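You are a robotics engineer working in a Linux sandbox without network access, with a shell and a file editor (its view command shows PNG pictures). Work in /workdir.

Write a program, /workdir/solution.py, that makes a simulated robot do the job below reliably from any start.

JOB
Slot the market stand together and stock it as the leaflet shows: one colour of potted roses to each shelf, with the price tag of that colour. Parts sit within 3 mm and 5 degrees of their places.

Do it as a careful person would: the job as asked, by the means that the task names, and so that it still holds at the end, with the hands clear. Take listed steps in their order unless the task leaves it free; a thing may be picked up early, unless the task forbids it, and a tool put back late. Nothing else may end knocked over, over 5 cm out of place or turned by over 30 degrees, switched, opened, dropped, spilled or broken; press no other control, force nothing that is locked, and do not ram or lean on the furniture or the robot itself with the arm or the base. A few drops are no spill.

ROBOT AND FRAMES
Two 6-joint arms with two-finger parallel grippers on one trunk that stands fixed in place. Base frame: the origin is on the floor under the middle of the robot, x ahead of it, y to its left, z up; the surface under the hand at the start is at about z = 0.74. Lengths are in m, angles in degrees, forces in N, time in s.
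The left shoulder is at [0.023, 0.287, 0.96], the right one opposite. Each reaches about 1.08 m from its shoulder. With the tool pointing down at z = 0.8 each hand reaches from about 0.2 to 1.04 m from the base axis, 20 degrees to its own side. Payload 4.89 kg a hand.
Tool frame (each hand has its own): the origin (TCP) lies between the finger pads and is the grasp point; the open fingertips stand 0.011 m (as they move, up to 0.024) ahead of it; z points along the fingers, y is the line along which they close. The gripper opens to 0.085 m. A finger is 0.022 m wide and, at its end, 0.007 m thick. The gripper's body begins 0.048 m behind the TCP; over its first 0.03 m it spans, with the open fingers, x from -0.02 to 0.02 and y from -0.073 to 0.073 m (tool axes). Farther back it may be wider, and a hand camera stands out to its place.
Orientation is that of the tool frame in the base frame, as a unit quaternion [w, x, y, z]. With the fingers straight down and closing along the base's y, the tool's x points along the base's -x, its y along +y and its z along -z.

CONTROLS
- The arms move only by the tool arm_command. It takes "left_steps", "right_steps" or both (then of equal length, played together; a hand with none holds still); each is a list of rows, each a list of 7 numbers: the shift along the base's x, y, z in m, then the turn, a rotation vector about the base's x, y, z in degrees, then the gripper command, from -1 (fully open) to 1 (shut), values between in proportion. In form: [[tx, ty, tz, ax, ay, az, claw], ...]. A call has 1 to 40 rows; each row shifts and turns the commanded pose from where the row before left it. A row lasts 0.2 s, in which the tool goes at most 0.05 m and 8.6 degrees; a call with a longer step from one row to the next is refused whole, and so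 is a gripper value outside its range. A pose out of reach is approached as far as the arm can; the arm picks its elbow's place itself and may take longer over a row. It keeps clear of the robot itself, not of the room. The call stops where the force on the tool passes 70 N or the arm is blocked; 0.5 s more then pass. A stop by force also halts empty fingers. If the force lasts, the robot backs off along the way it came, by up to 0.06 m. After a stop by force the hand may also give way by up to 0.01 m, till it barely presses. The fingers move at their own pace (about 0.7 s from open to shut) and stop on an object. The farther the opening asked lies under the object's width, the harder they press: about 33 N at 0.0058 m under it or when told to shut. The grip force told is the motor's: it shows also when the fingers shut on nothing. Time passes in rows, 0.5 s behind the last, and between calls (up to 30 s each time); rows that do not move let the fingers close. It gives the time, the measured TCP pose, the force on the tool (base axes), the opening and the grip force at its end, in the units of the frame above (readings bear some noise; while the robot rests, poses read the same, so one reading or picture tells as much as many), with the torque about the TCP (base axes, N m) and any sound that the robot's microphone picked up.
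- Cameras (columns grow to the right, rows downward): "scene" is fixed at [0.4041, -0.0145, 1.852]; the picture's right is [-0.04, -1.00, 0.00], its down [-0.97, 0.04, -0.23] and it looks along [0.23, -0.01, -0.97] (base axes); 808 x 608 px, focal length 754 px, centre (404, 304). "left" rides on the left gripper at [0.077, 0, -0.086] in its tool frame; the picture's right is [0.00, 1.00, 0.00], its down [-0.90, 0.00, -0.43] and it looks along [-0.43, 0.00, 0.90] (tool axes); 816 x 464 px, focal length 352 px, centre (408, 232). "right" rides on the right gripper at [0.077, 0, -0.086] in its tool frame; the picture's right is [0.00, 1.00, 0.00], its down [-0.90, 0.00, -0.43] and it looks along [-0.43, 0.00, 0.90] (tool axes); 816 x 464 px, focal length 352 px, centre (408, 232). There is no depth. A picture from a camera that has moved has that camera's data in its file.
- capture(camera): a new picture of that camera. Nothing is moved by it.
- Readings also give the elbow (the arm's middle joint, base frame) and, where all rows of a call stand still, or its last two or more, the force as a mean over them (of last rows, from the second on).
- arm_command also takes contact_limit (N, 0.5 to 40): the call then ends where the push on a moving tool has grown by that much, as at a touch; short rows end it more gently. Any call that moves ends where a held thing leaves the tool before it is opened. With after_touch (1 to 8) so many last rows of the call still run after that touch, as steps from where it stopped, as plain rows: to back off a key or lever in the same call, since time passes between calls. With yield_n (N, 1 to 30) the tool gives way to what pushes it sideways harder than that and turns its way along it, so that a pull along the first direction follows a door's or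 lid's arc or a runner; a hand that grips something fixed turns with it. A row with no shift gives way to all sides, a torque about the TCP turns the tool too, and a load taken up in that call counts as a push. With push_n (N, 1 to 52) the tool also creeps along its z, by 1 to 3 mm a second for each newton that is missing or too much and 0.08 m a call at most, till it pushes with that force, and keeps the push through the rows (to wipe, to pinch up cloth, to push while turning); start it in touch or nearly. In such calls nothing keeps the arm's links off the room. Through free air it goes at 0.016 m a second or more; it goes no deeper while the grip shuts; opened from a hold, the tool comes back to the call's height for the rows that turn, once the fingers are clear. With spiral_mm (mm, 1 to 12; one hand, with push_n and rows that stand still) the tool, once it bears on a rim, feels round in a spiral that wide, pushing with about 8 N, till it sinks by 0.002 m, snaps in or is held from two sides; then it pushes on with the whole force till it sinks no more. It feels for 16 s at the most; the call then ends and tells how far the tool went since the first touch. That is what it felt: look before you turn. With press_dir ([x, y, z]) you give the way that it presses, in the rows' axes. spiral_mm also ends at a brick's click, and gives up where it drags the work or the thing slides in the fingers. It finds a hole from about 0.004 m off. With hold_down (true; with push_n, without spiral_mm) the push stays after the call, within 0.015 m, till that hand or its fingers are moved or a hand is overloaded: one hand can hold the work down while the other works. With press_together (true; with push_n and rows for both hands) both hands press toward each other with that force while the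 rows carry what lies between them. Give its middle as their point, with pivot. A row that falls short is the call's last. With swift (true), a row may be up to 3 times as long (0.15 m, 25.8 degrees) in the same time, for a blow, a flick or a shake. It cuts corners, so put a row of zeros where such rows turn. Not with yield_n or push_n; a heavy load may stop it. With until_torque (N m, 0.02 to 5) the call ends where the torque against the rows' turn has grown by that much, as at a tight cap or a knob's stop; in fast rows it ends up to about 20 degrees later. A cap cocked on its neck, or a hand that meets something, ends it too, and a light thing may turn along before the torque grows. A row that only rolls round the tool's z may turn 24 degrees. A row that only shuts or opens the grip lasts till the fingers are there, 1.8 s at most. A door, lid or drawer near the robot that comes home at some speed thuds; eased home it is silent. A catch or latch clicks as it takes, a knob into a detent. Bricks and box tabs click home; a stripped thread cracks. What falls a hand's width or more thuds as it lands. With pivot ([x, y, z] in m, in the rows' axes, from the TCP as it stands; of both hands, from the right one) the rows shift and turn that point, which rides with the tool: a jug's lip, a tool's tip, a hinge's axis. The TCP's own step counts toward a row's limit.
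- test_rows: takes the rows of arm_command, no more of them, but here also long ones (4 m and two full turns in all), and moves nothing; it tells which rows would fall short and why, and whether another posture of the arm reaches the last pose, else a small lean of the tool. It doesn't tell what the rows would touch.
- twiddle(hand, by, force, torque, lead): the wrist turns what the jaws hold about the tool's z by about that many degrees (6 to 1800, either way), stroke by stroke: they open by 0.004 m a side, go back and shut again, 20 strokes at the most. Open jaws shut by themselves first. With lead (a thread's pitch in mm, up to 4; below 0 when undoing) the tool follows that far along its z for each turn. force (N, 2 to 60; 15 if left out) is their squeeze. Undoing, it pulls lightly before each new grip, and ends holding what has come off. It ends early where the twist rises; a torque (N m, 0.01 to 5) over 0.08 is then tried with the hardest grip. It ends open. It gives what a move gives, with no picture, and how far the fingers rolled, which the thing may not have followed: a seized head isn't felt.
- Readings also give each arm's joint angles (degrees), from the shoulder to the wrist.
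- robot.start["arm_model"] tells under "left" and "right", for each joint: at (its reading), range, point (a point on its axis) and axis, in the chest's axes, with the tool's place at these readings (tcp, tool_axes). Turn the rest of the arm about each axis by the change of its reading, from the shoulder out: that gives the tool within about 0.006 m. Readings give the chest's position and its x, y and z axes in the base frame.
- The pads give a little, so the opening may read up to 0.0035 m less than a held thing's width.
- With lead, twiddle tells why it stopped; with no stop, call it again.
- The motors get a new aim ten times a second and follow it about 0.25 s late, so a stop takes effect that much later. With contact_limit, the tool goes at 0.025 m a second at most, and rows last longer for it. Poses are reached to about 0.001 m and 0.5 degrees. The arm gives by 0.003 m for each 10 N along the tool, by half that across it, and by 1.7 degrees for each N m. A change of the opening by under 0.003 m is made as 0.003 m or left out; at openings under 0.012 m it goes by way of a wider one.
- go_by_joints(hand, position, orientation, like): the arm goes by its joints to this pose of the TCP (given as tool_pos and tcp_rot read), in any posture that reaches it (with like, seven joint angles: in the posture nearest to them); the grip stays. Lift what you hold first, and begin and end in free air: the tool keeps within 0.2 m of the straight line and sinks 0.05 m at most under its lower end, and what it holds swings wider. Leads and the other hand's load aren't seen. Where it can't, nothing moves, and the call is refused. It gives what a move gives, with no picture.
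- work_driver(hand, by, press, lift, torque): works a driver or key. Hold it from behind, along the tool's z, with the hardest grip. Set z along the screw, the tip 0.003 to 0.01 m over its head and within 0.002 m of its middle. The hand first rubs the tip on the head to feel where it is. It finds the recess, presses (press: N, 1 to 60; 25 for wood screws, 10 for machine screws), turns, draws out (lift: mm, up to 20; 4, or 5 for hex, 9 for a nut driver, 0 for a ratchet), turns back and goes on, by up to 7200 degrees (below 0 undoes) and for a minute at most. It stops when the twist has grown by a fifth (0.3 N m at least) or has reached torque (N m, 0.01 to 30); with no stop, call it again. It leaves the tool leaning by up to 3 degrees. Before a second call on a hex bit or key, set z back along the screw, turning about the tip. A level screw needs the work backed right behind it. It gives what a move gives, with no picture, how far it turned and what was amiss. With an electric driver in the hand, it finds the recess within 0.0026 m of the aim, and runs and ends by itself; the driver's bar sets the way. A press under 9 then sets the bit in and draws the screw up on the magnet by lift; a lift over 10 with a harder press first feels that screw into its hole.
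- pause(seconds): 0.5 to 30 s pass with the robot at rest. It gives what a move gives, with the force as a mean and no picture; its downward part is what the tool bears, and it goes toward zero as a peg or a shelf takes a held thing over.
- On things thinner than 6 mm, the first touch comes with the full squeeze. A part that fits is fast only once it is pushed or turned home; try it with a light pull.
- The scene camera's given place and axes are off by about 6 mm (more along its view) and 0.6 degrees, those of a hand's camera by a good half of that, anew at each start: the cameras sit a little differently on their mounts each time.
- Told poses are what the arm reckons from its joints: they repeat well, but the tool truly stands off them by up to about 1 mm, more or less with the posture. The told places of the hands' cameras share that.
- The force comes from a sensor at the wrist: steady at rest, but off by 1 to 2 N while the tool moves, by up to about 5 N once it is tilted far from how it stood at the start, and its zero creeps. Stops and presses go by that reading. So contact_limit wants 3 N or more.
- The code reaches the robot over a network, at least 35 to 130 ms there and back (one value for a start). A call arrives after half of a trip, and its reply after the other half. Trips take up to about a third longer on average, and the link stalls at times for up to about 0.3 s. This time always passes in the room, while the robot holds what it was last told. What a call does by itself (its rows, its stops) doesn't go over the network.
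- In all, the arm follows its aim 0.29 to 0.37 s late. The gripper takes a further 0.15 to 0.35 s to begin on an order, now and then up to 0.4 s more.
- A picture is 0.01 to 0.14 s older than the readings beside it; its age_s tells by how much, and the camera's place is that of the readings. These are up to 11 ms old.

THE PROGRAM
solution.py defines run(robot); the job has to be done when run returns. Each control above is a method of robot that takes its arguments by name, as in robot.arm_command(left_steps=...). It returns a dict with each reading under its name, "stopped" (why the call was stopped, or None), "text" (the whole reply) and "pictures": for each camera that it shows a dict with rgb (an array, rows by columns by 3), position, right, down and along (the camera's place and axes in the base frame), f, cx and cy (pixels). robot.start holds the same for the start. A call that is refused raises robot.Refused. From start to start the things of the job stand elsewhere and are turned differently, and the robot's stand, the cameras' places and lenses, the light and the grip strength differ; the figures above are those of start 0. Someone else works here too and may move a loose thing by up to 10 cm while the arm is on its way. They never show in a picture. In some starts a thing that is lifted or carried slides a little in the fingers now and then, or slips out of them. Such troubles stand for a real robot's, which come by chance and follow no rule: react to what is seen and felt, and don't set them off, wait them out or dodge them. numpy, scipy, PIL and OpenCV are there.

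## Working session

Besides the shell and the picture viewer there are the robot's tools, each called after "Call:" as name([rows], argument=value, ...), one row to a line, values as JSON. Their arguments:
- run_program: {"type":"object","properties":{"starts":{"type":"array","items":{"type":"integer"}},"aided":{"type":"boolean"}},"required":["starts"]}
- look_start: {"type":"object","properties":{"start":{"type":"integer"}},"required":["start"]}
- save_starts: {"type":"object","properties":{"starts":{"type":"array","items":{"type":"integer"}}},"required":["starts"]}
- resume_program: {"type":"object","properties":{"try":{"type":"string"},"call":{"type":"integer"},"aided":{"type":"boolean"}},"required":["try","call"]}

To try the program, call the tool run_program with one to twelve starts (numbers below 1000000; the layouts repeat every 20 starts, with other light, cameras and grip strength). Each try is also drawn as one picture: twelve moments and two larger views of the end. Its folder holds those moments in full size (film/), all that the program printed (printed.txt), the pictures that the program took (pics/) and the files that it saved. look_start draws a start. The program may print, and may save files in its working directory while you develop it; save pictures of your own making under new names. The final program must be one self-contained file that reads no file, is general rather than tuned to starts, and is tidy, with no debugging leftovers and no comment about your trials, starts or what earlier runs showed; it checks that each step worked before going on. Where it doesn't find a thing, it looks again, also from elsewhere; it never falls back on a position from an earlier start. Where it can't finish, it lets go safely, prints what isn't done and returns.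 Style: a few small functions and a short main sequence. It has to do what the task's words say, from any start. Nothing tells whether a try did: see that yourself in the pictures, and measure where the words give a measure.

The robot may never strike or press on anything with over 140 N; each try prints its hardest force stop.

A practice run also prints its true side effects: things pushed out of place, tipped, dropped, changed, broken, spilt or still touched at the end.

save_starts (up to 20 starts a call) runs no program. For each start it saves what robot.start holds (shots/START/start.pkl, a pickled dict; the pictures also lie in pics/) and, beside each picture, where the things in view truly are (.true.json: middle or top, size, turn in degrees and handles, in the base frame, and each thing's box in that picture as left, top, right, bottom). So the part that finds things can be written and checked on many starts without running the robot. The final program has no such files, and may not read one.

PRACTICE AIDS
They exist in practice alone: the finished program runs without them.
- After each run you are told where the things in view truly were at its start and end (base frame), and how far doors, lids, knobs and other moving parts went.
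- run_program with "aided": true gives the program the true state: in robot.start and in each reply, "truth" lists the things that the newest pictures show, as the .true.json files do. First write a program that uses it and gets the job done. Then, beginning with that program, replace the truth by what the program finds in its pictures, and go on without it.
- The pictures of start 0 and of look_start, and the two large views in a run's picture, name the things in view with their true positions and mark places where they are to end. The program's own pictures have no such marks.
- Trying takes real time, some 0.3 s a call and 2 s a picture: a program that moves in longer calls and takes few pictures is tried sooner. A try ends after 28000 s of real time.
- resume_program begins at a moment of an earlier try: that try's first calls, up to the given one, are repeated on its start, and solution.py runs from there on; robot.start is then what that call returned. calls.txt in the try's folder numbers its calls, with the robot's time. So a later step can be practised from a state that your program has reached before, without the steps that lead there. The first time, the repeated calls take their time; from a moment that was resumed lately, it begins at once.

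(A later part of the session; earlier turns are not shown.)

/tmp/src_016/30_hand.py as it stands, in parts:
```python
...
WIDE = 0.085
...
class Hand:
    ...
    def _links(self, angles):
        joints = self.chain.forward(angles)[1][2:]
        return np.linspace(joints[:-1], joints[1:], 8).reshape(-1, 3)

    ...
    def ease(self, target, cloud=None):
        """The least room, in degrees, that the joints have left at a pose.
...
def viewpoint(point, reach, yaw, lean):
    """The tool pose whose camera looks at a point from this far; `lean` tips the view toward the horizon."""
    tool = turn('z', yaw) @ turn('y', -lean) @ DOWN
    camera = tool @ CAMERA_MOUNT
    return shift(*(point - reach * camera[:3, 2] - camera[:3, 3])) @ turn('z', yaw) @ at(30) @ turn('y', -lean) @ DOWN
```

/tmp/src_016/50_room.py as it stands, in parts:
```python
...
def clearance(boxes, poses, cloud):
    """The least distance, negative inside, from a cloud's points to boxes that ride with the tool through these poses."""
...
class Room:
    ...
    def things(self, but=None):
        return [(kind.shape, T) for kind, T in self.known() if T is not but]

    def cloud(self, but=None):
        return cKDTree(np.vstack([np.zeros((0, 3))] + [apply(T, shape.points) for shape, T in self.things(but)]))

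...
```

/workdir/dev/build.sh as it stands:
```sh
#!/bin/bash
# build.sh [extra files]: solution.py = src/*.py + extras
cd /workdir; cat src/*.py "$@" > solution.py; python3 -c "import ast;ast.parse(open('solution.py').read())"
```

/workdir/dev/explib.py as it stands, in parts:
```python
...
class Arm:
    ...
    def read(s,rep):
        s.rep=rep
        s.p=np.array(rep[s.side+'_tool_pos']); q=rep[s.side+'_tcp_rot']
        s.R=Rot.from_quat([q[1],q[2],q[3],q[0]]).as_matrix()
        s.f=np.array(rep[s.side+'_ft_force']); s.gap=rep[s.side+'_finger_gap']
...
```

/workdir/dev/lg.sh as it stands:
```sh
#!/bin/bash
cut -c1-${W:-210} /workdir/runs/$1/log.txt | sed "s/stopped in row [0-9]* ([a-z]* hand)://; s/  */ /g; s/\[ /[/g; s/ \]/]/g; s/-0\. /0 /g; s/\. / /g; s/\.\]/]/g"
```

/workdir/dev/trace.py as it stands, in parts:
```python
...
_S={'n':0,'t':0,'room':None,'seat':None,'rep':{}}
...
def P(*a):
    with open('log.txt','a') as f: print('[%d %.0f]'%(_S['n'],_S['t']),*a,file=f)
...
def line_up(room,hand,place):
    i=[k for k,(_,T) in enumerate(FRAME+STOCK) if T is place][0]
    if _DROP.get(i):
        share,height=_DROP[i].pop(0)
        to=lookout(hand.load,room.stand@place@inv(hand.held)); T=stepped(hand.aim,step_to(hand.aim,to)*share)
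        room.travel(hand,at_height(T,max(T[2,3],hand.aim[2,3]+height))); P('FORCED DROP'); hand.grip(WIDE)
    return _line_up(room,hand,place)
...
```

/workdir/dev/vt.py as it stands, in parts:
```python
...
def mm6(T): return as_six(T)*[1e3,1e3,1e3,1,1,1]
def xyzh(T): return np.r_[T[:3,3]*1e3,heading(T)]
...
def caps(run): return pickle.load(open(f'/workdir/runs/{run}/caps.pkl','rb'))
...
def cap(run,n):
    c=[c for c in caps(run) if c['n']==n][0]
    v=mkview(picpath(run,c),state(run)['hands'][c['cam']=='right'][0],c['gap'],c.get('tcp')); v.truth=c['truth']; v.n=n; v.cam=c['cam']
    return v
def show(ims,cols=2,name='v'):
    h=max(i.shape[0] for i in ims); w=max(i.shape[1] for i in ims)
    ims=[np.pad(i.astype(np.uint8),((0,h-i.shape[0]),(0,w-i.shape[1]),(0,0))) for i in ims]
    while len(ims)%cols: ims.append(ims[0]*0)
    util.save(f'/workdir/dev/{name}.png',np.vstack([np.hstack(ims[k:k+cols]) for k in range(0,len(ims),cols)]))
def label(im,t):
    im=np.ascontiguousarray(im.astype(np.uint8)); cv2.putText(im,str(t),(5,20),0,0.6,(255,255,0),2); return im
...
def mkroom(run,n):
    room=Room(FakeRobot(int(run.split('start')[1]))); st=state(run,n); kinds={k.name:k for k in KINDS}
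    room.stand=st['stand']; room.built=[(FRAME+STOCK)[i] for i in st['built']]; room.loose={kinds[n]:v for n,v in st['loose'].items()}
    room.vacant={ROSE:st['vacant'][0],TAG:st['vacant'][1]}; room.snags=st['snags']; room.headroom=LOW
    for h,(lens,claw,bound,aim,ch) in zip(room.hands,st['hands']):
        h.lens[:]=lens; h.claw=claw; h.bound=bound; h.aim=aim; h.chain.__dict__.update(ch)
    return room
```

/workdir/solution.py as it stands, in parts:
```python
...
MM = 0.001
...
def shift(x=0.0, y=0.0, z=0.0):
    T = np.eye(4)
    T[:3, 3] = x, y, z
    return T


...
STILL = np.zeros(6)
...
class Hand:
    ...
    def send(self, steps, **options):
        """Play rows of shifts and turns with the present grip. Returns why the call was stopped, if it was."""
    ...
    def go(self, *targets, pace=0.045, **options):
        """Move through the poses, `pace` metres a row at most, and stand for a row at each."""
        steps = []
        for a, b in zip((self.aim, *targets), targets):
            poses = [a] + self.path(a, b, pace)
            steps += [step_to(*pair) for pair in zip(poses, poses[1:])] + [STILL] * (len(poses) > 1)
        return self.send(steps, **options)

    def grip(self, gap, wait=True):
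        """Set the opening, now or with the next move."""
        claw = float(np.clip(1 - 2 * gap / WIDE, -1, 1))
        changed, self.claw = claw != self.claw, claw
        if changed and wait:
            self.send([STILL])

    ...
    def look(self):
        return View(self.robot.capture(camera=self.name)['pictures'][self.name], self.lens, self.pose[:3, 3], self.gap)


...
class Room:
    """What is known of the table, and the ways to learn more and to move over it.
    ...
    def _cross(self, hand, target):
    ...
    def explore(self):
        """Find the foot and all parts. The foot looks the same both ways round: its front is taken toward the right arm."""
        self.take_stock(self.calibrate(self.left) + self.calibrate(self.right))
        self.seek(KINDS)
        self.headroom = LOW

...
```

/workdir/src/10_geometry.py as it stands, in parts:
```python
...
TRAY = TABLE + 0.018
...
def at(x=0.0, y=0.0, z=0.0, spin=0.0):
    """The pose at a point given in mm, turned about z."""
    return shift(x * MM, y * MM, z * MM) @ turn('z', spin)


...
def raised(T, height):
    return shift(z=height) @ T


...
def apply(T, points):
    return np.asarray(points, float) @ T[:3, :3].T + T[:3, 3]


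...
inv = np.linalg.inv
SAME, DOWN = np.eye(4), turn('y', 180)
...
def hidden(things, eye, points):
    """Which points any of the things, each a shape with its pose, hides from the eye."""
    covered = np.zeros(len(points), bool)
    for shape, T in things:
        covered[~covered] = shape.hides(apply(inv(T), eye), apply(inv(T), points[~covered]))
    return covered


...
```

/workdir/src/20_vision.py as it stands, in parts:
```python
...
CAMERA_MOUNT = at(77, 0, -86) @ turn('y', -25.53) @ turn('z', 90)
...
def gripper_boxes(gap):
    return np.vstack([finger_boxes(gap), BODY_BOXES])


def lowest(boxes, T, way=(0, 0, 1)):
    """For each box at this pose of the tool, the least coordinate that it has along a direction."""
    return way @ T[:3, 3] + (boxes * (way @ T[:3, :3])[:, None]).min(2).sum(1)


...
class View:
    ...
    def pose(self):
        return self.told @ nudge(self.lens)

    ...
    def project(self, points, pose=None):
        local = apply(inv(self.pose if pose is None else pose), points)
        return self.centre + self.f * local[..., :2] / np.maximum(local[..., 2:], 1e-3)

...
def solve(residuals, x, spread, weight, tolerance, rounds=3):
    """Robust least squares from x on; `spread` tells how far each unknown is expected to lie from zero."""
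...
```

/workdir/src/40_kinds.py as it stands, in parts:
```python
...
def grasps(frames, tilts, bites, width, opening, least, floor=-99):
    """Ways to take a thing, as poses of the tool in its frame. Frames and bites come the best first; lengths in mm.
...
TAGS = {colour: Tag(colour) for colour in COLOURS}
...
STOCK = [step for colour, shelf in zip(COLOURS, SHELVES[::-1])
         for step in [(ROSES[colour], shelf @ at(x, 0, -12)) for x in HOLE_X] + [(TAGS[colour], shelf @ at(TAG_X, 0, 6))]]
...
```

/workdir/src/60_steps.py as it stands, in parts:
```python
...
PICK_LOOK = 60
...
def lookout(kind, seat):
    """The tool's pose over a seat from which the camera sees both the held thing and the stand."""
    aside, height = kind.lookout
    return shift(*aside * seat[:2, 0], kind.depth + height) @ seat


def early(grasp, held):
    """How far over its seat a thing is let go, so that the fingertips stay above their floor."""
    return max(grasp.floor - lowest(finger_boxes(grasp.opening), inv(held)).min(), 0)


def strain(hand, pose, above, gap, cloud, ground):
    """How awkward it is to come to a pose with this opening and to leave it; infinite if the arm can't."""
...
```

View /workdir/dev/v.png

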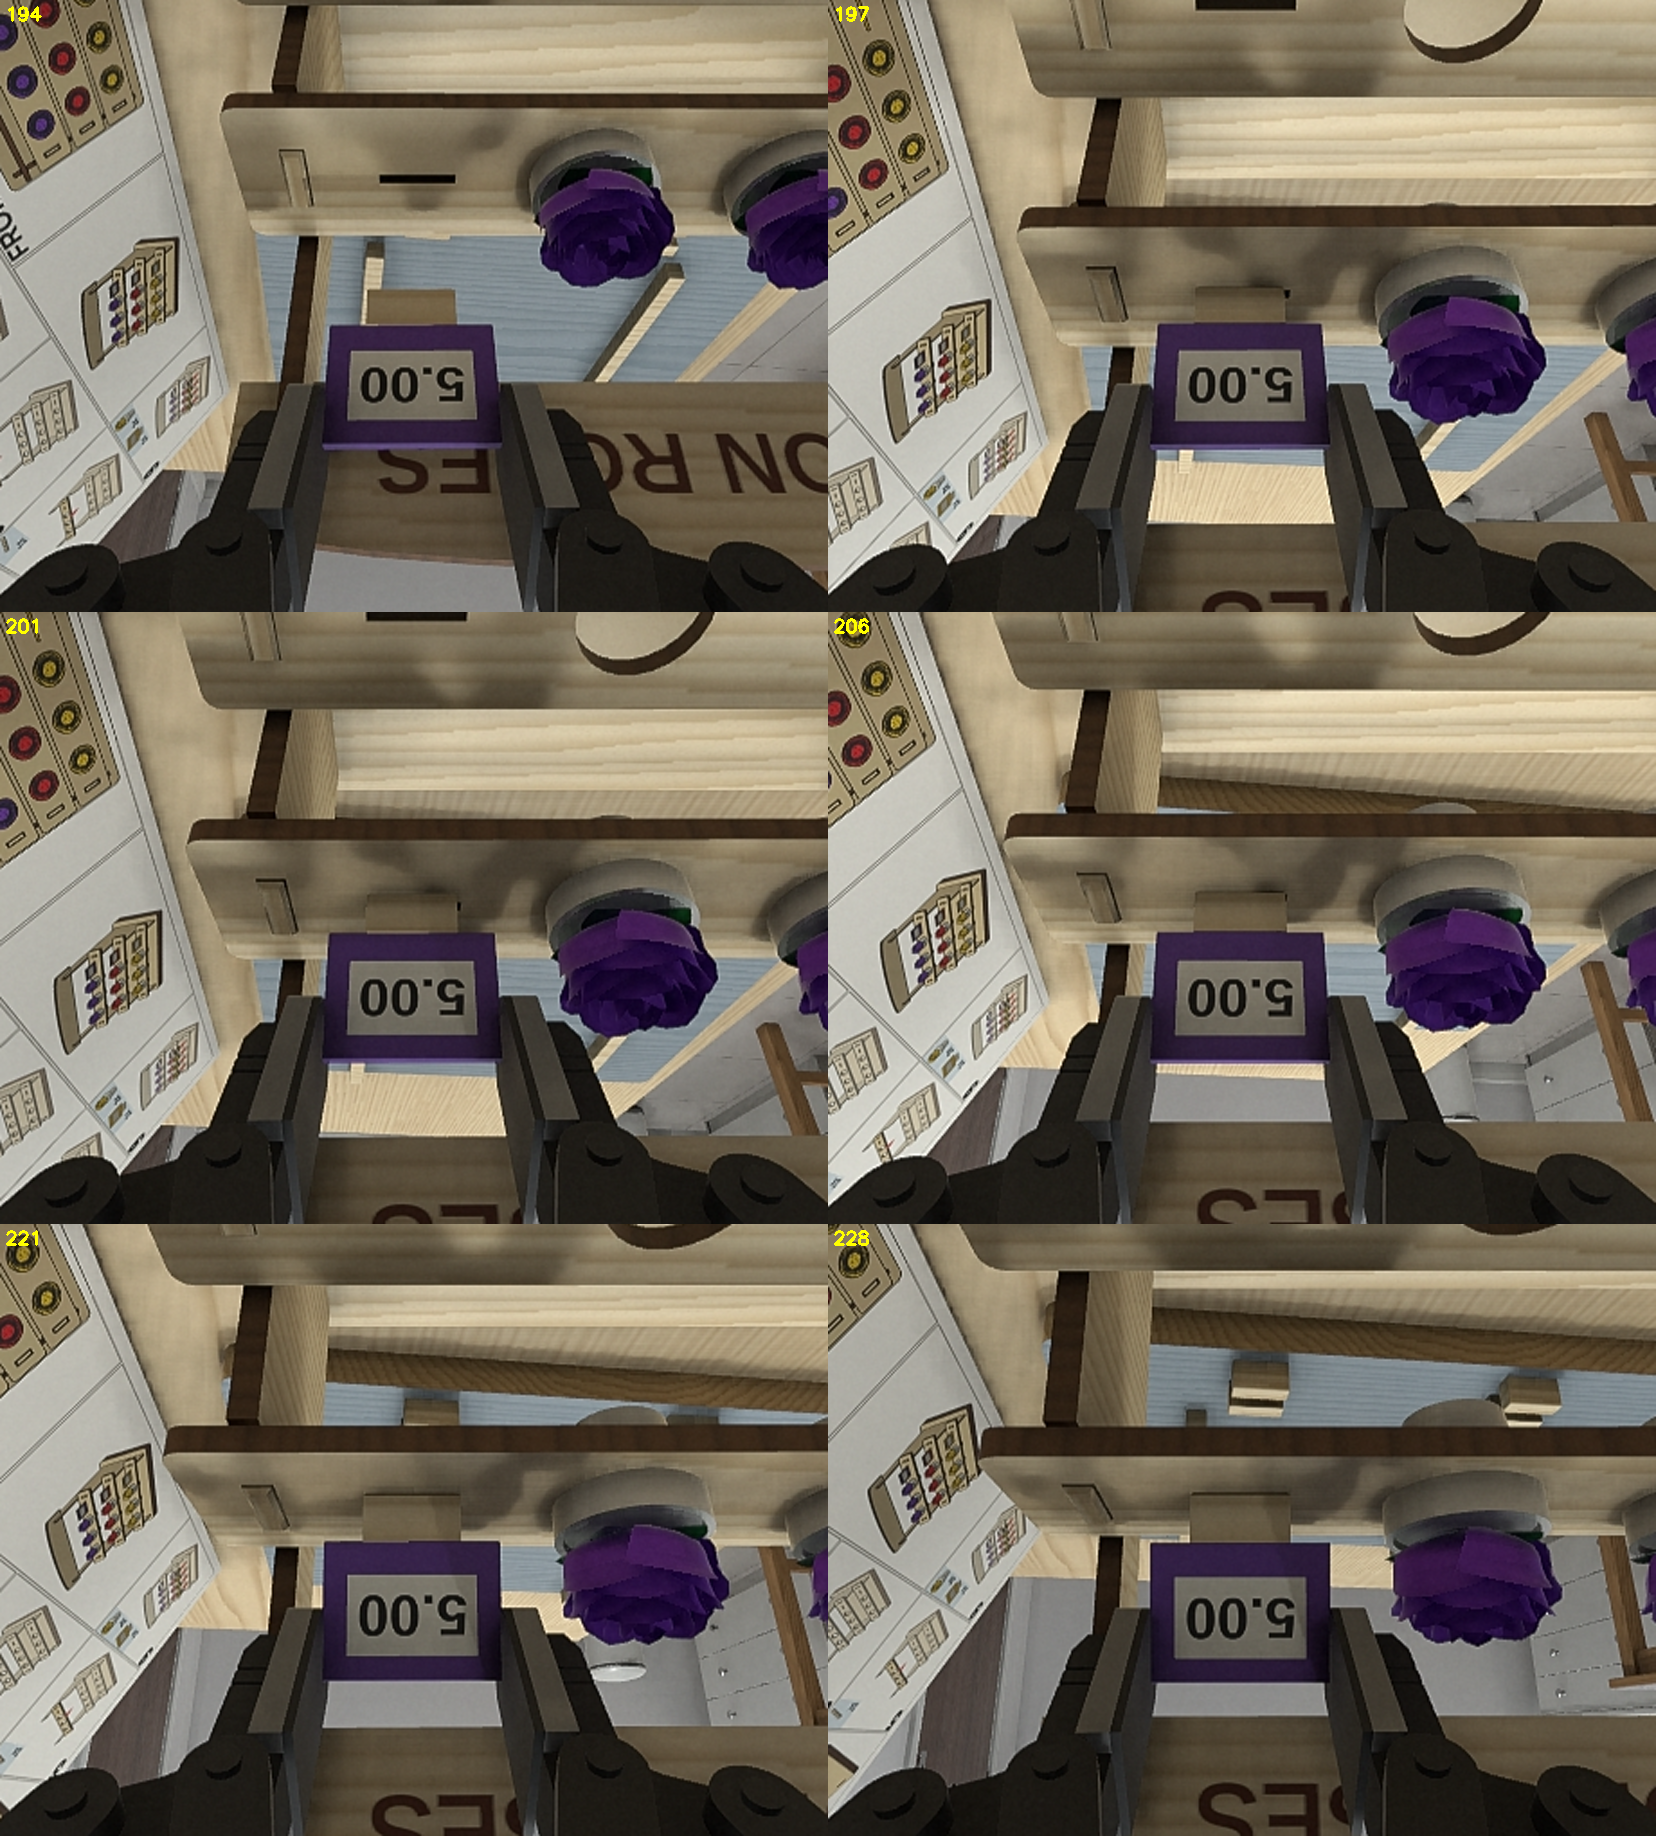

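```bash
cd /workdir && cat > dev/t30.py <<'E'
"""t30.py RUN n colour: cost of each tag grasp"""
exec(open('/workdir/dev/vt.py').read())
room=mkroom(sys.argv[1],int(sys.argv[2])); kind=TAGS[sys.argv[3]]
place=[T for k,T in STOCK if k is kind][0]; goal=room.stand@place; pose=room.loose[kind][0]; cloud=room.cloud(but=pose)
print(xyzh(room.stand),xyzh(pose))
for hand in room.hands:
  for gi,g in enumerate(kind.grasps):
    for ti,tw in enumerate(kind.twins):
        start,end=pose@tw@g.pose,raised(goal@g.pose,early(g,inv(g.pose)))
        a=strain(hand,start,start@at(z=-PICK_LOOK),g.opening,cloud,TRAY); b=strain(hand,end,lookout(kind,end),g.opening,cloud,TRAY)
        if ti==0 or a+b<30: print(hand.name,gi,ti,mm6(g.pose@DOWN).round(),'c %.1f a %.1f b %.1f'%(g.cost,a,b),'ease %.0f %.0f %.0f | %.0f %.0f %.0f'%(hand.ease(start),hand.ease(start,cloud),hand.ease(start@at(z=-60)),hand.ease(end),hand.ease(end,cloud),hand.ease(lookout(kind,end))),'early %.1f'%(1e3*early(g,inv(g.pose)))) if b<50 or gi<2 else None
E
python3 dev/t30.py 017_start21 188 purple; grep "===== purple tag" runs/017_start16/log.txt
```

```text
[746.73  61.06 758.     8.27] [ 858.58 -180.06  758.    -85.2 ]
left 0 0 [-0. -0. 39.  0. -0. 90.] c 0.0 a inf b 2.5 ease -1 -1 -1 | 43 43 38 early 4.4
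left 1 0 [-0. -0. 43.  0. -0. 90.] c 1.0 a inf b 2.5 ease -1 -1 -1 | 43 43 38 early 0.4
left 2 0 [ -0.  -4.  38.  12. -12.  89.] c 0.6 a inf b 2.3 ease -1 -1 -1 | 29 29 24 early 7.0
left 3 0 [ -0.  -5.  42.  12. -12.  89.] c 1.6 a inf b 2.2 ease -1 -1 -1 | 29 29 23 early 3.2
left 4 0 [  0.   4.  38. -12.  12.  89.] c 0.6 a inf b 7.4 ease -1 -1 -1 | 53 53 49 early 7.0
left 5 0 [  0.   5.  42. -12.  12.  89.] c 1.6 a inf b 9.9 ease -1 -1 -1 | 53 53 49 early 3.2
left 8 0 [ -0.   0.  39.  -0.  -0. -90.] c 0.3 a inf b 2.5 ease -1 -1 -1 | 43 43 38 early 4.4
left 9 0 [ -0.   0.  43.  -0.  -0. -90.] c 1.3 a inf b 2.5 ease -1 -1 -1 | 43 43 38 early 0.4
left 10 0 [ -0.   4.  38. -12. -12. -89.] c 0.9 a inf b 7.4 ease -1 -1 -1 | 53 53 49 early 7.0
left 11 0 [ -0.   5.  42. -12. -12. -89.] c 1.9 a inf b 9.9 ease -1 -1 -1 | 53 53 49 early 3.2
left 12 0 [  0.  -4.  38.  12.  12. -89.] c 0.9 a inf b 2.3 ease -1 -1 -1 | 29 29 24 early 7.0
left 13 0 [  0.  -5.  42.  12.  12. -89.] c 1.9 a inf b 2.2 ease -1 -1 -1 | 29 29 23 early 3.2
left 14 0 [ -0.   8.  37. -24. -24. -88.] c 1.5 a inf b 30.8 ease -1 -1 -1 | 46 46 46 early 9.1
left 15 0 [ -0.  10.  40. -24. -24. -88.] c 2.5 a inf b 33.3 ease -1 -1 -1 | 46 46 46 early 5.7
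right 0 0 [-0. -0. 39.  0. -0. 90.] c 0.0 a 0.0 b inf ease 44 44 41 | -1 -1 -1 early 4.4
right 1 0 [-0. -0. 43.  0. -0. 90.] c 1.0 a 0.0 b inf ease 44 44 41 | -1 -1 -1 early 0.4
right 6 0 [ -0.  -8.  37.  24. -24.  88.] c 1.2 a 0.0 b 2.6 ease 61 61 69 | 25 25 20 early 9.1
right 7 0 [ -0. -10.  40.  24. -24.  88.] c 2.2 a 0.0 b 2.3 ease 62 62 70 | 25 25 21 early 5.7
[170 367] ===== purple tag [ 78.  38. 104.]
```

```bash
cd /workdir && cat > /tmp/a.py <<'E'
exec(open('/workdir/dev/vt.py').read())
for run,n in (('017_start21',188),('017_start16',170)):
    room=mkroom(run,n); kind=TAGS['purple']
    place=[T for k,T in STOCK if k is kind][0]; goal=room.stand@place; pose=room.loose[kind][0]
    h=room.right; print(run,xyzh(room.stand),xyzh(goal),xyzh(pose)); print(h.chain.limits.T, h.chain.points*1e3)
    for gi in (0,2,6):
        g=kind.grasps[gi]; end=raised(goal@g.pose,early(g,inv(g.pose)))
        for T in (end,lookout(kind,end)):
            a=h.chain.solve(T); print(gi,a, None if a is None else h._links(a)[[0,7,15,-1]].round(2).tolist(), h.ease(T))
E
python3 /tmp/a.py; python3 dev/t30.py 017_start16 170 purple
```

```text
017_start21 [746.73  61.06 758.     8.27] [818.46 109.88 862.     8.27] [ 858.58 -180.06  758.    -85.2 ]
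[[-170.  -95.   10.  -66.   15. -175.]
 [ 170.  112.  164.  273.  165.  175.]] [[  60.07 -419.98  960.1 ]
 [  74.91 -282.77  960.1 ]
 [ 151.77 -422.84 1375.1 ]
 [ 526.99 -463.49 1269.3 ]
 [ 540.63 -337.18 1269.3 ]
 [ 640.24 -348.04 1169.4 ]]
0 None None -1.0
0 None None -1.0
2 [ 22.5   68.57  18.64  90.98  75.47 -75.27] [[0.42, -0.26, 1.12], [0.77, -0.08, 1.13], [0.68, -0.15, 1.13], [0.82, 0.07, 1.04]] 8.637699393966017
2 None None -1.0
6 [ 18.51  62.3   35.11 103.28  60.52 -78.19] [[0.41, -0.29, 1.16], [0.77, -0.14, 1.11], [0.68, -0.21, 1.12], [0.83, 0.03, 1.03]] 25.111481092899268
6 [ 18.51  61.41  30.25  97.53  60.52 -78.19] [[0.41, -0.29, 1.16], [0.77, -0.14, 1.15], [0.68, -0.21, 1.16], [0.83, 0.03, 1.08]] 20.252646144939856
017_start16 [719.7  -82.54 758.   -98.68] [ 745.49 -165.38  862.    -98.68] [ 787.86 -288.91  758.    -86.  ]
[[-170.  -95.   10.  -66.   15. -175.]
 [ 170.  112.  164.  273.  165.  175.]] [[  59.9 -419.9  959.9]
 [  79.2 -283.3  959.9]
 [  20.  -407.2 1382.9]
 [ 387.5 -459.  1256.9]
 [ 405.3 -333.3 1256.9]
 [ 504.3 -347.3 1156.9]]
0 [  9.81  37.21  75.47 112.69  89.99  18.49] [[0.31, -0.37, 1.3], [0.66, -0.27, 1.15], [0.57, -0.33, 1.19], [0.75, -0.17, 1.05]] 65.47406381220027
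0 [  9.81  35.07  72.1  107.16  89.99  18.5 ] [[0.3, -0.37, 1.31], [0.66, -0.27, 1.19], [0.56, -0.33, 1.23], [0.75, -0.17, 1.09]] 62.09513579683315
2 [ 11.66  32.33  88.76 135.19  95.16  19.7 ] [[0.28, -0.37, 1.32], [0.6, -0.26, 1.12], [0.52, -0.32, 1.17], [0.7, -0.16, 1.04]] 69.84385206626398
2 [ 11.66  29.45  85.99 129.55  95.15  19.71] [[0.26, -0.37, 1.33], [0.6, -0.26, 1.16], [0.51, -0.32, 1.21], [0.7, -0.16, 1.09]] 69.84814041517936
6 [ 13.71  31.11  99.21 158.41 100.98  19.64] [[0.27, -0.36, 1.32], [0.55, -0.25, 1.07], [0.48, -0.31, 1.14], [0.67, -0.15, 1.03]] 64.02176114089075
6 [ 13.71  27.38  97.13 152.61 100.98  19.64] [[0.25, -0.37, 1.34], [0.55, -0.25, 1.12], [0.47, -0.31, 1.18], [0.67, -0.15, 1.08]] 64.0217201589457
[719.7  -82.54 758.   -98.68] [ 787.86 -288.91  758.    -86.  ]
left 0 0 [-0. -0. 39.  0. -0. 90.] c 0.0 a inf b inf ease -1 -1 -1 | 1 1 -1 early 4.4
left 1 0 [-0. -0. 43.  0. -0. 90.] c 1.0 a inf b inf ease -1 -1 -1 | 1 1 -1 early 0.4
left 2 0 [ -0.  -4.  38.  12. -12.  89.] c 0.6 a inf b 2.1 ease -1 -1 -1 | 35 35 31 early 7.0
left 3 0 [ -0.  -5.  42.  12. -12.  89.] c 1.6 a inf b 2.0 ease -1 -1 -1 | 36 36 32 early 3.2
left 6 0 [ -0.  -8.  37.  24. -24.  88.] c 1.2 a inf b 2.2 ease -1 -1 -7 | 51 51 49 early 9.1
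left 7 0 [ -0. -10.  40.  24. -24.  88.] c 2.2 a inf b 1.9 ease -1 -1 -4 | 52 52 49 early 5.7
left 12 0 [  0.  -4.  38.  12.  12. -89.] c 0.9 a inf b 2.7 ease -1 -1 -1 | 19 19 19 early 7.0
left 13 0 [  0.  -5.  42.  12.  12. -89.] c 1.9 a inf b 2.6 ease -1 -1 -1 | 19 19 19 early 3.2
right 0 0 [-0. -0. 39.  0. -0. 90.] c 0.0 a 9.1 b 2.5 ease 67 67 66 | 65 65 62 early 4.4
right 1 0 [-0. -0. 43.  0. -0. 90.] c 1.0 a 9.1 b 2.5 ease 67 67 66 | 65 65 62 early 0.4
right 2 0 [ -0.  -4.  38.  12. -12.  89.] c 0.6 a 9.1 b 2.1 ease 70 70 70 | 70 70 70 early 7.0
right 3 0 [ -0.  -5.  42.  12. -12.  89.] c 1.6 a 9.1 b 2.0 ease 71 71 70 | 70 70 70 early 3.2
right 4 0 [  0.   4.  38. -12.  12.  89.] c 0.6 a 1.8 b 7.4 ease 51 51 43 | 49 49 44 early 7.0
right 5 0 [  0.   5.  42. -12.  12.  89.] c 1.6 a 1.6 b 9.9 ease 50 50 43 | 48 48 44 early 3.2
right 6 0 [ -0.  -8.  37.  24. -24.  88.] c 1.2 a 1.4 b 2.2 ease 61 61 56 | 64 64 64 early 9.1
right 7 0 [ -0. -10.  40.  24. -24.  88.] c 2.2 a 1.4 b 1.9 ease 61 61 56 | 64 64 64 early 5.7
right 8 0 [ -0.   0.  39.  -0.  -0. -90.] c 0.3 a inf b 3.6 ease -1 -1 -1 | 14 14 14 early 4.4
right 8 1 [ -0.   0.  39.  -0.  -0. -90.] c 0.3 a 9.1 b 3.6 ease 67 67 66 | 14 14 14 early 4.4
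right 9 0 [ -0.   0.  43.  -0.  -0. -90.] c 1.3 a inf b 3.6 ease -1 -1 -1 | 14 14 14 early 0.4
right 9 1 [ -0.   0.  43.  -0.  -0. -90.] c 1.3 a 9.1 b 3.6 ease 67 67 66 | 14 14 14 early 0.4
right 10 0 [ -0.   4.  38. -12. -12. -89.] c 0.9 a inf b 8.8 ease -1 -1 -1 | 11 11 11 early 7.0
right 10 1 [ -0.   4.  38. -12. -12. -89.] c 0.9 a 9.1 b 8.8 ease 70 70 70 | 11 11 11 early 7.0
right 11 0 [ -0.   5.  42. -12. -12. -89.] c 1.9 a inf b 11.2 ease -1 -1 -1 | 11 11 11 early 3.2
right 11 1 [ -0.   5.  42. -12. -12. -89.] c 1.9 a 9.1 b 11.2 ease 71 71 70 | 11 11 11 early 3.2
right 12 0 [  0.  -4.  38.  12.  12. -89.] c 0.9 a inf b 3.2 ease -0 -0 -0 | 15 15 15 early 7.0
right 12 1 [  0.  -4.  38.  12.  12. -89.] c 0.9 a 1.8 b 3.2 ease 51 51 43 | 15 15 15 early 7.0
right 13 0 [  0.  -5.  42.  12.  12. -89.] c 1.9 a inf b 3.0 ease -0 -0 -0 | 15 15 15 early 3.2
right 13 1 [  0.  -5.  42.  12.  12. -89.] c 1.9 a 1.6 b 3.0 ease 50 50 43 | 15 15 15 early 3.2
right 14 0 [ -0.   8.  37. -24. -24. -88.] c 1.5 a inf b 32.4 ease -2 -2 -2 | 9 9 9 early 9.1
right 15 0 [ -0.  10.  40. -24. -24. -88.] c 2.5 a inf b 35.0 ease -2 -2 -1 | 9 9 9 early 5.7
```

```bash
cd /workdir && cat > /tmp/a.py <<'E'
exec(open('/workdir/dev/vt.py').read())
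room=mkroom('017_start21',188); kind=TAGS['purple']
place=[T for k,T in STOCK if k is kind][0]; goal=room.stand@place
h=room.left; cloud=room.cloud()
for yaw in (-30,-40,-50,-60):
  for lean in (70,80,90,100):
    for reach in (.17,.2,.24):
        T=viewpoint(goal[:3,3],reach,yaw,lean)
        eye=(T@CAMERA_MOUNT)[:3,3]; l=apply(inv(goal),eye)
        print(yaw,lean,reach,'eye',(l*1e3).round(),'ease %.0f'%h.ease(T,cloud),'clear %.0f'%(1e3*clearance(gripper_boxes(WIDE),[T],cloud)),'low %.0f'%(1e3*lowest(gripper_boxes(WIDE),T).min()),hidden(room.things(),eye,goal[None,:3,3]+[0,0,.003]))
E
python3 /tmp/a.py
```

```text
-30 70 0.17 eye [-109.   86.  -16.] ease -1 clear -14 low 824 [ True]
-30 70 0.2 eye [-133.  105.  -19.] ease 49 clear -15 low 821 [ True]
-30 70 0.24 eye [-164.  129.  -23.] ease 44 clear -6 low 817 [ True]
-30 80 0.17 eye [-105.   83.  -46.] ease -1 clear -9 low 795 [ True]
-30 80 0.2 eye [-128.  101.  -54.] ease 33 clear -6 low 787 [ True]
-30 80 0.24 eye [-158.  125.  -64.] ease 27 clear -3 low 777 [ True]
-30 90 0.17 eye [-97.  76. -73.] ease -1 clear -16 low 769 [ True]
-30 90 0.2 eye [-118.   93.  -86.] ease -1 clear -8 low 756 [ True]
-30 90 0.24 eye [-146.  116. -103.] ease -1 clear 2 low 739 [ True]
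-30 100 0.17 eye [-85.  67. -99.] ease -1 clear -12 low 738 [ True]
-30 100 0.2 eye [-104.   82. -116.] ease -1 clear -2 low 720 [ True]
-30 100 0.24 eye [-130.  102. -139.] ease -1 clear 2 low 697 [ True]
-40 70 0.17 eye [-93. 104. -16.] ease 39 clear -14 low 824 [ True]
-40 70 0.2 eye [-113.  126.  -19.] ease 37 clear -10 low 821 [ True]
-40 70 0.24 eye [-139.  156.  -23.] ease 34 clear 4 low 817 [ True]
-40 80 0.17 eye [-89. 100. -46.] ease 36 clear -9 low 795 [ True]
-40 80 0.2 eye [-108.  121.  -54.] ease 34 clear -3 low 787 [ True]
-40 80 0.24 eye [-134.  150.  -64.] ease 31 clear 11 low 777 [ True]
-40 90 0.17 eye [-82.  92. -73.] ease -1 clear -10 low 769 [ True]
-40 90 0.2 eye [-100.  112.  -86.] ease -1 clear -4 low 756 [ True]
-40 90 0.24 eye [-124.  139. -103.] ease -1 clear 9 low 739 [ True]
-40 100 0.17 eye [-72.  81. -99.] ease -1 clear -8 low 738 [ True]
-40 100 0.2 eye [ -88.   99. -116.] ease -1 clear 7 low 720 [ True]
-40 100 0.24 eye [-110.  123. -139.] ease -1 clear 16 low 697 [ True]
-50 70 0.17 eye [-73. 118. -16.] ease 27 clear -9 low 824 [ True]
-50 70 0.2 eye [-89. 144. -19.] ease 25 clear -4 low 821 [ True]
-50 70 0.24 eye [-110.  178.  -23.] ease 22 clear 14 low 817 [ True]
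-50 80 0.17 eye [-70. 114. -46.] ease 23 clear -3 low 795 [ True]
-50 80 0.2 eye [-86. 138. -54.] ease 21 clear 1 low 787 [ True]
-50 80 0.24 eye [-106.  171.  -64.] ease 17 clear 22 low 777 [ True]
-50 90 0.17 eye [-65. 105. -73.] ease -1 clear -4 low 769 [ True]
-50 90 0.2 eye [-79. 128. -86.] ease -1 clear -0 low 756 [ True]
-50 90 0.24 eye [ -98.  159. -103.] ease -1 clear 21 low 739 [ True]
-50 100 0.17 eye [-57.  92. -99.] ease -1 clear -4 low 738 [ True]
-50 100 0.2 eye [ -70.  113. -116.] ease -1 clear 6 low 720 [ True]
-50 100 0.24 eye [ -87.  141. -139.] ease -1 clear 26 low 697 [ True]
-60 70 0.17 eye [-52. 129. -16.] ease 17 clear -9 low 824 [ True]
-60 70 0.2 eye [-63. 157. -19.] ease 15 clear 4 low 821 [ True]
-60 70 0.24 eye [-77. 194. -23.] ease 13 clear 20 low 817 [ True]
-60 80 0.17 eye [-50. 124. -46.] ease 11 clear -4 low 795 [ True]
-60 80 0.2 eye [-60. 151. -54.] ease 9 clear 10 low 787 [ True]
-60 80 0.24 eye [-75. 187. -64.] ease 6 clear 35 low 777 [ True]
-60 90 0.17 eye [-46. 115. -73.] ease -1 clear -4 low 769 [ True]
-60 90 0.2 eye [-56. 140. -86.] ease -1 clear 9 low 756 [ True]
-60 90 0.24 eye [ -69.  173. -103.] ease -1 clear 34 low 739 [ True]
-60 100 0.17 eye [-40. 101. -99.] ease -1 clear -4 low 738 [ True]
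-60 100 0.2 eye [ -49.  123. -116.] ease -1 clear 9 low 720 [ True]
-60 100 0.24 eye [ -61.  154. -139.] ease -1 clear 33 low 697 [ True]
```

```bash
cd /workdir && cat > dev/x21.py <<'E'
_RESUME='/workdir/runs/017_start21/state_188.pkl'
def _run(robot):
    room=Room(robot); room.explore(); kind=TAGS['purple']; place=[T for k,T in STOCK if k is kind][0]
    h=room.right; h.aim=h.pose; h.claw=1-2*.030/WIDE; h.load=kind; h.grasp=kind.grasps[7]; h.held=inv(h.grasp.pose); h.origin=room.loose[kind][0]; room.loose[kind]=[]
    room.left.aim=room.left.pose
    h.held=shift(-.001,0,-.0003)@h.held
    seat=line_up(room,h,place); goal=room.stand@place; cloud=room.cloud()
    T=[T for reach in (.22,.24,.26,.28) for lean in (52,48,44) for T in [viewpoint(goal[:3,3],reach,-58,lean)] if clearance(gripper_boxes(WIDE),[T],cloud)>.012 and not hidden(room.things(),(T@CAMERA_MOUNT)[:3,3],goal[None,:3,3]+[0,0,.003])[0] and room.left.ease(T,cloud)>5][0]
    room.left.grip(WIDE); room._cross(room.left,T)
    def both(): h.look(); room.left.look(); P('gapforce',_S['rep']['right_finger_force'],_S['rep']['right_moment'])
    _S['seat']=seat
    h.go(raised(seat,.014),pace=.005); both()
    for z in (11.5,10.5,9.5,8.5,7.5,6.5):
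        h.go(raised(seat,z*MM)); h.send([STILL]*2); both()
    h.go(raised(seat,.016),pace=.005); both()
E
dev/build.sh dev/trace.py dev/x21.py; python3 -c "import ast;ast.parse(open('solution.py').read())"
```

```text
(no output)
```

Call:
resume_program(try="017_start21", call=195, aided=true)

```text
start 21: the program ran to its end; ended at 423 s after 34 calls; force stops 0; side effects: ds tag purple is still touched; picture: runs/019_start21/film.png
truly, at the start (base frame, m): stand foot middle [0.746, 0.061, 0.749], turned -172.0 degrees; stepped side middle [0.767, -0.357, 0.837], turned -86.0 degrees; stepped side middle [0.771, -0.402, 0.837], turned -86.0 degrees; stand shelf middle [0.725, 0.435, 0.773], turned 2.0 degrees; potted rose middle [0.714, -0.248, 0.782], turned -86.0 degrees; potted rose middle [0.773, -0.305, 0.782], turned -63.0 degrees; potted rose middle [0.898, -0.397, 0.782], turned 49.0 degrees; price tag middle [0.863, -0.242, 0.767], turned -86.0 degrees; stand shelf middle [0.728, 0.362, 0.773], turned 2.0 degrees; potted rose middle [0.71, -0.197, 0.782], turned -18.0 degrees; potted rose middle [0.763, -0.188, 0.782], turned -169.0 degrees; potted rose middle [0.63, -0.375, 0.782], turned 70.0 degrees; price tag middle [0.868, -0.304, 0.767], turned -86.0 degrees; stand shelf middle [0.731, 0.289, 0.773], turned 2.0 degrees; potted rose middle [0.652, -0.176, 0.782], turned -55.0 degrees; potted rose middle [0.617, -0.254, 0.782], turned -118.0 degrees
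truly, at the end (base frame, m): stand foot middle [0.746, 0.061, 0.749], turned -172.0 degrees; stepped side middle [0.855, 0.078, 0.837], turned 8.0 degrees; stepped side middle [0.637, 0.046, 0.837], turned 8.0 degrees; stand shelf middle [0.741, 0.099, 0.859], turned 8.0 degrees; potted rose middle [0.714, -0.248, 0.782], turned -86.0 degrees; potted rose middle [0.898, -0.397, 0.782], turned 49.0 degrees; stand shelf middle [0.748, 0.049, 0.823], turned 8.0 degrees; potted rose middle [0.71, -0.197, 0.782], turned -18.0 degrees; potted rose middle [0.763, -0.188, 0.782], turned -169.0 degrees; potted rose middle [0.63, -0.375, 0.782], turned 70.0 degrees; stand shelf middle [0.755, 0.0, 0.787], turned 8.0 degrees; potted rose middle [0.668, 0.088, 0.868], turned -49.0 degrees; potted rose middle [0.72, 0.095, 0.868], turned -115.0 degrees; potted rose middle [0.772, 0.102, 0.868], turned -45.0 degrees; price tag middle [0.818, 0.11, 0.886], turned 8.0 degrees; header sign middle [0.735, 0.136, 0.928], turned 8.0 degrees
```

```bash
cd /workdir && cp runs/017_start21/state_188.pkl runs/019_start21/ && W=150 dev/lg.sh 019_start21 | grep -v capture; cat > /tmp/a.py <<'E'
exec(open('/workdir/dev/vt.py').read())
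run='019_start21'; cs=caps(run)[1:]
room=mkroom('017_start21',188); kind=TAGS['purple']; place=[T for k,T in STOCK if k is kind][0]; goal=room.stand@place
ims=[]
for c in cs:
    v=cap(run,c['n']); p=v.project(goal[:3,3]+[0,0,.012]).astype(int); r=(60 if c['cam']=='right' else 40)
    if c['n']==cs[0]['n'] or c['n']==cs[1]['n']: globals()['P'+c['cam']]=p
    p=globals()['P'+c['cam']]
    ims.append(label(cv2.resize(v.rgb[p[1]-r:p[1]+r,p[0]-r:p[0]+r].clip(0,255).astype(np.uint8),(400,400),interpolation=cv2.INTER_CUBIC),c['n']))
    print(c['n'],[(t['centre'],t['tilt'],t['foot_top_z']) for t in (c['truth'] or []) if t['name']=='price tag' and t['centre'][2]>.85])
show(ims,4)
E
python3 /tmp/a.py
```

```text
[2 400] in_hand purple tag [2.3 0 0.8 0 -1.5 -0.1]
[2 400] stand 1 q0.76 [0.04 -0.02 -0.03]
[3 402] l 1 [420.5 349 1099.3] F [-0.4 0.2 -0.4] gap 85.2 
[5 408] r 7 e [0.2 -0.1 14.7 0 0.1 -0.2] F [-0.6 0.9 1.2] gap 36.0 
[7 408] gapforce 16.5 [-0.16, -0.1, -0.04]
[8 409] r 2 e [0 -0.2 11.3 0 0.1 -0.2] F [-1.1 1.2 0.8] gap 36.0 
[9 410] r 2 e [0 -0.2 11.4 0 0.1 -0.2] F [-1.1 1.5 1.1] gap 36.0 
[11 410] gapforce 16.4 [-0.23, -0.16, -0.06]
[12 411] r 2 e [0.1 -0.1 10.4 0 0.1 -0.2] F [-0.9 1.3 0.3] gap 36.0 
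[13 412] r 2 e [0 -0.1 10.5 0 0.1 -0.2] F [-0.7 1 0.3] gap 36.0 
[15 412] gapforce 17.2 [-0.12, -0.1, -0.04]
[16 414] r 2 e [-0.1 0 9.7 0.2 0.1 -0.3] F [-0.9 0.7 0.8] gap 36.0 
[17 415] r 2 e [-0.1 0 9.5 0.2 0.1 -0.3] F [-0.6 1.1 0.8] gap 36.0 
[19 415] gapforce 16.6 [-0.1, -0.06, -0.02]
[20 416] r 2 e [-0.1 0 8.2 0 0.1 -0.2] F [-0.7 0.8 0.3] gap 36.0 
[21 417] r 2 e [-0.1 0 8.3 0 0.1 -0.2] F [-0.8 0.6 0.5] gap 36.0 
[23 417] gapforce 16.4 [-0.07, -0.1, -0.04]
[24 418] r 2 e [-0.2 0.1 7.3 0 0.1 -0.2] F [-0.7 0.5 0.8] gap 36.0 
[25 419] r 2 e [-0.2 0.1 7.3 0 0.1 -0.2] F [-1 0.4 0.8] gap 36.0 
[27 419] gapforce 16.5 [-0.08, -0.14, -0.06]
[28 420] r 2 e [-0.1 -0.1 6.3 0 0.1 -0.2] F [-0.8 0.4 1.1] gap 36.0 
[29 421] r 2 e [-0.1 -0.1 6.3 0 0.1 -0.2] F [-0.5 0.7 0.9] gap 36.0 
[31 421] gapforce 16.6 [-0.09, -0.07, -0.03]
[32 423] r 3 e [-0.1 0 16.1 0 0.1 -0.2] F [-0.8 0.1 -0.2] gap 36.0 
[34 423] gapforce 16.8 [0.03, -0.11, -0.07]
[34 423] END
6 []
7 []
10 []
11 []
14 []
15 []
18 []
19 []
22 []
23 []
26 []
27 []
30 []
31 []
33 []
34 []
```

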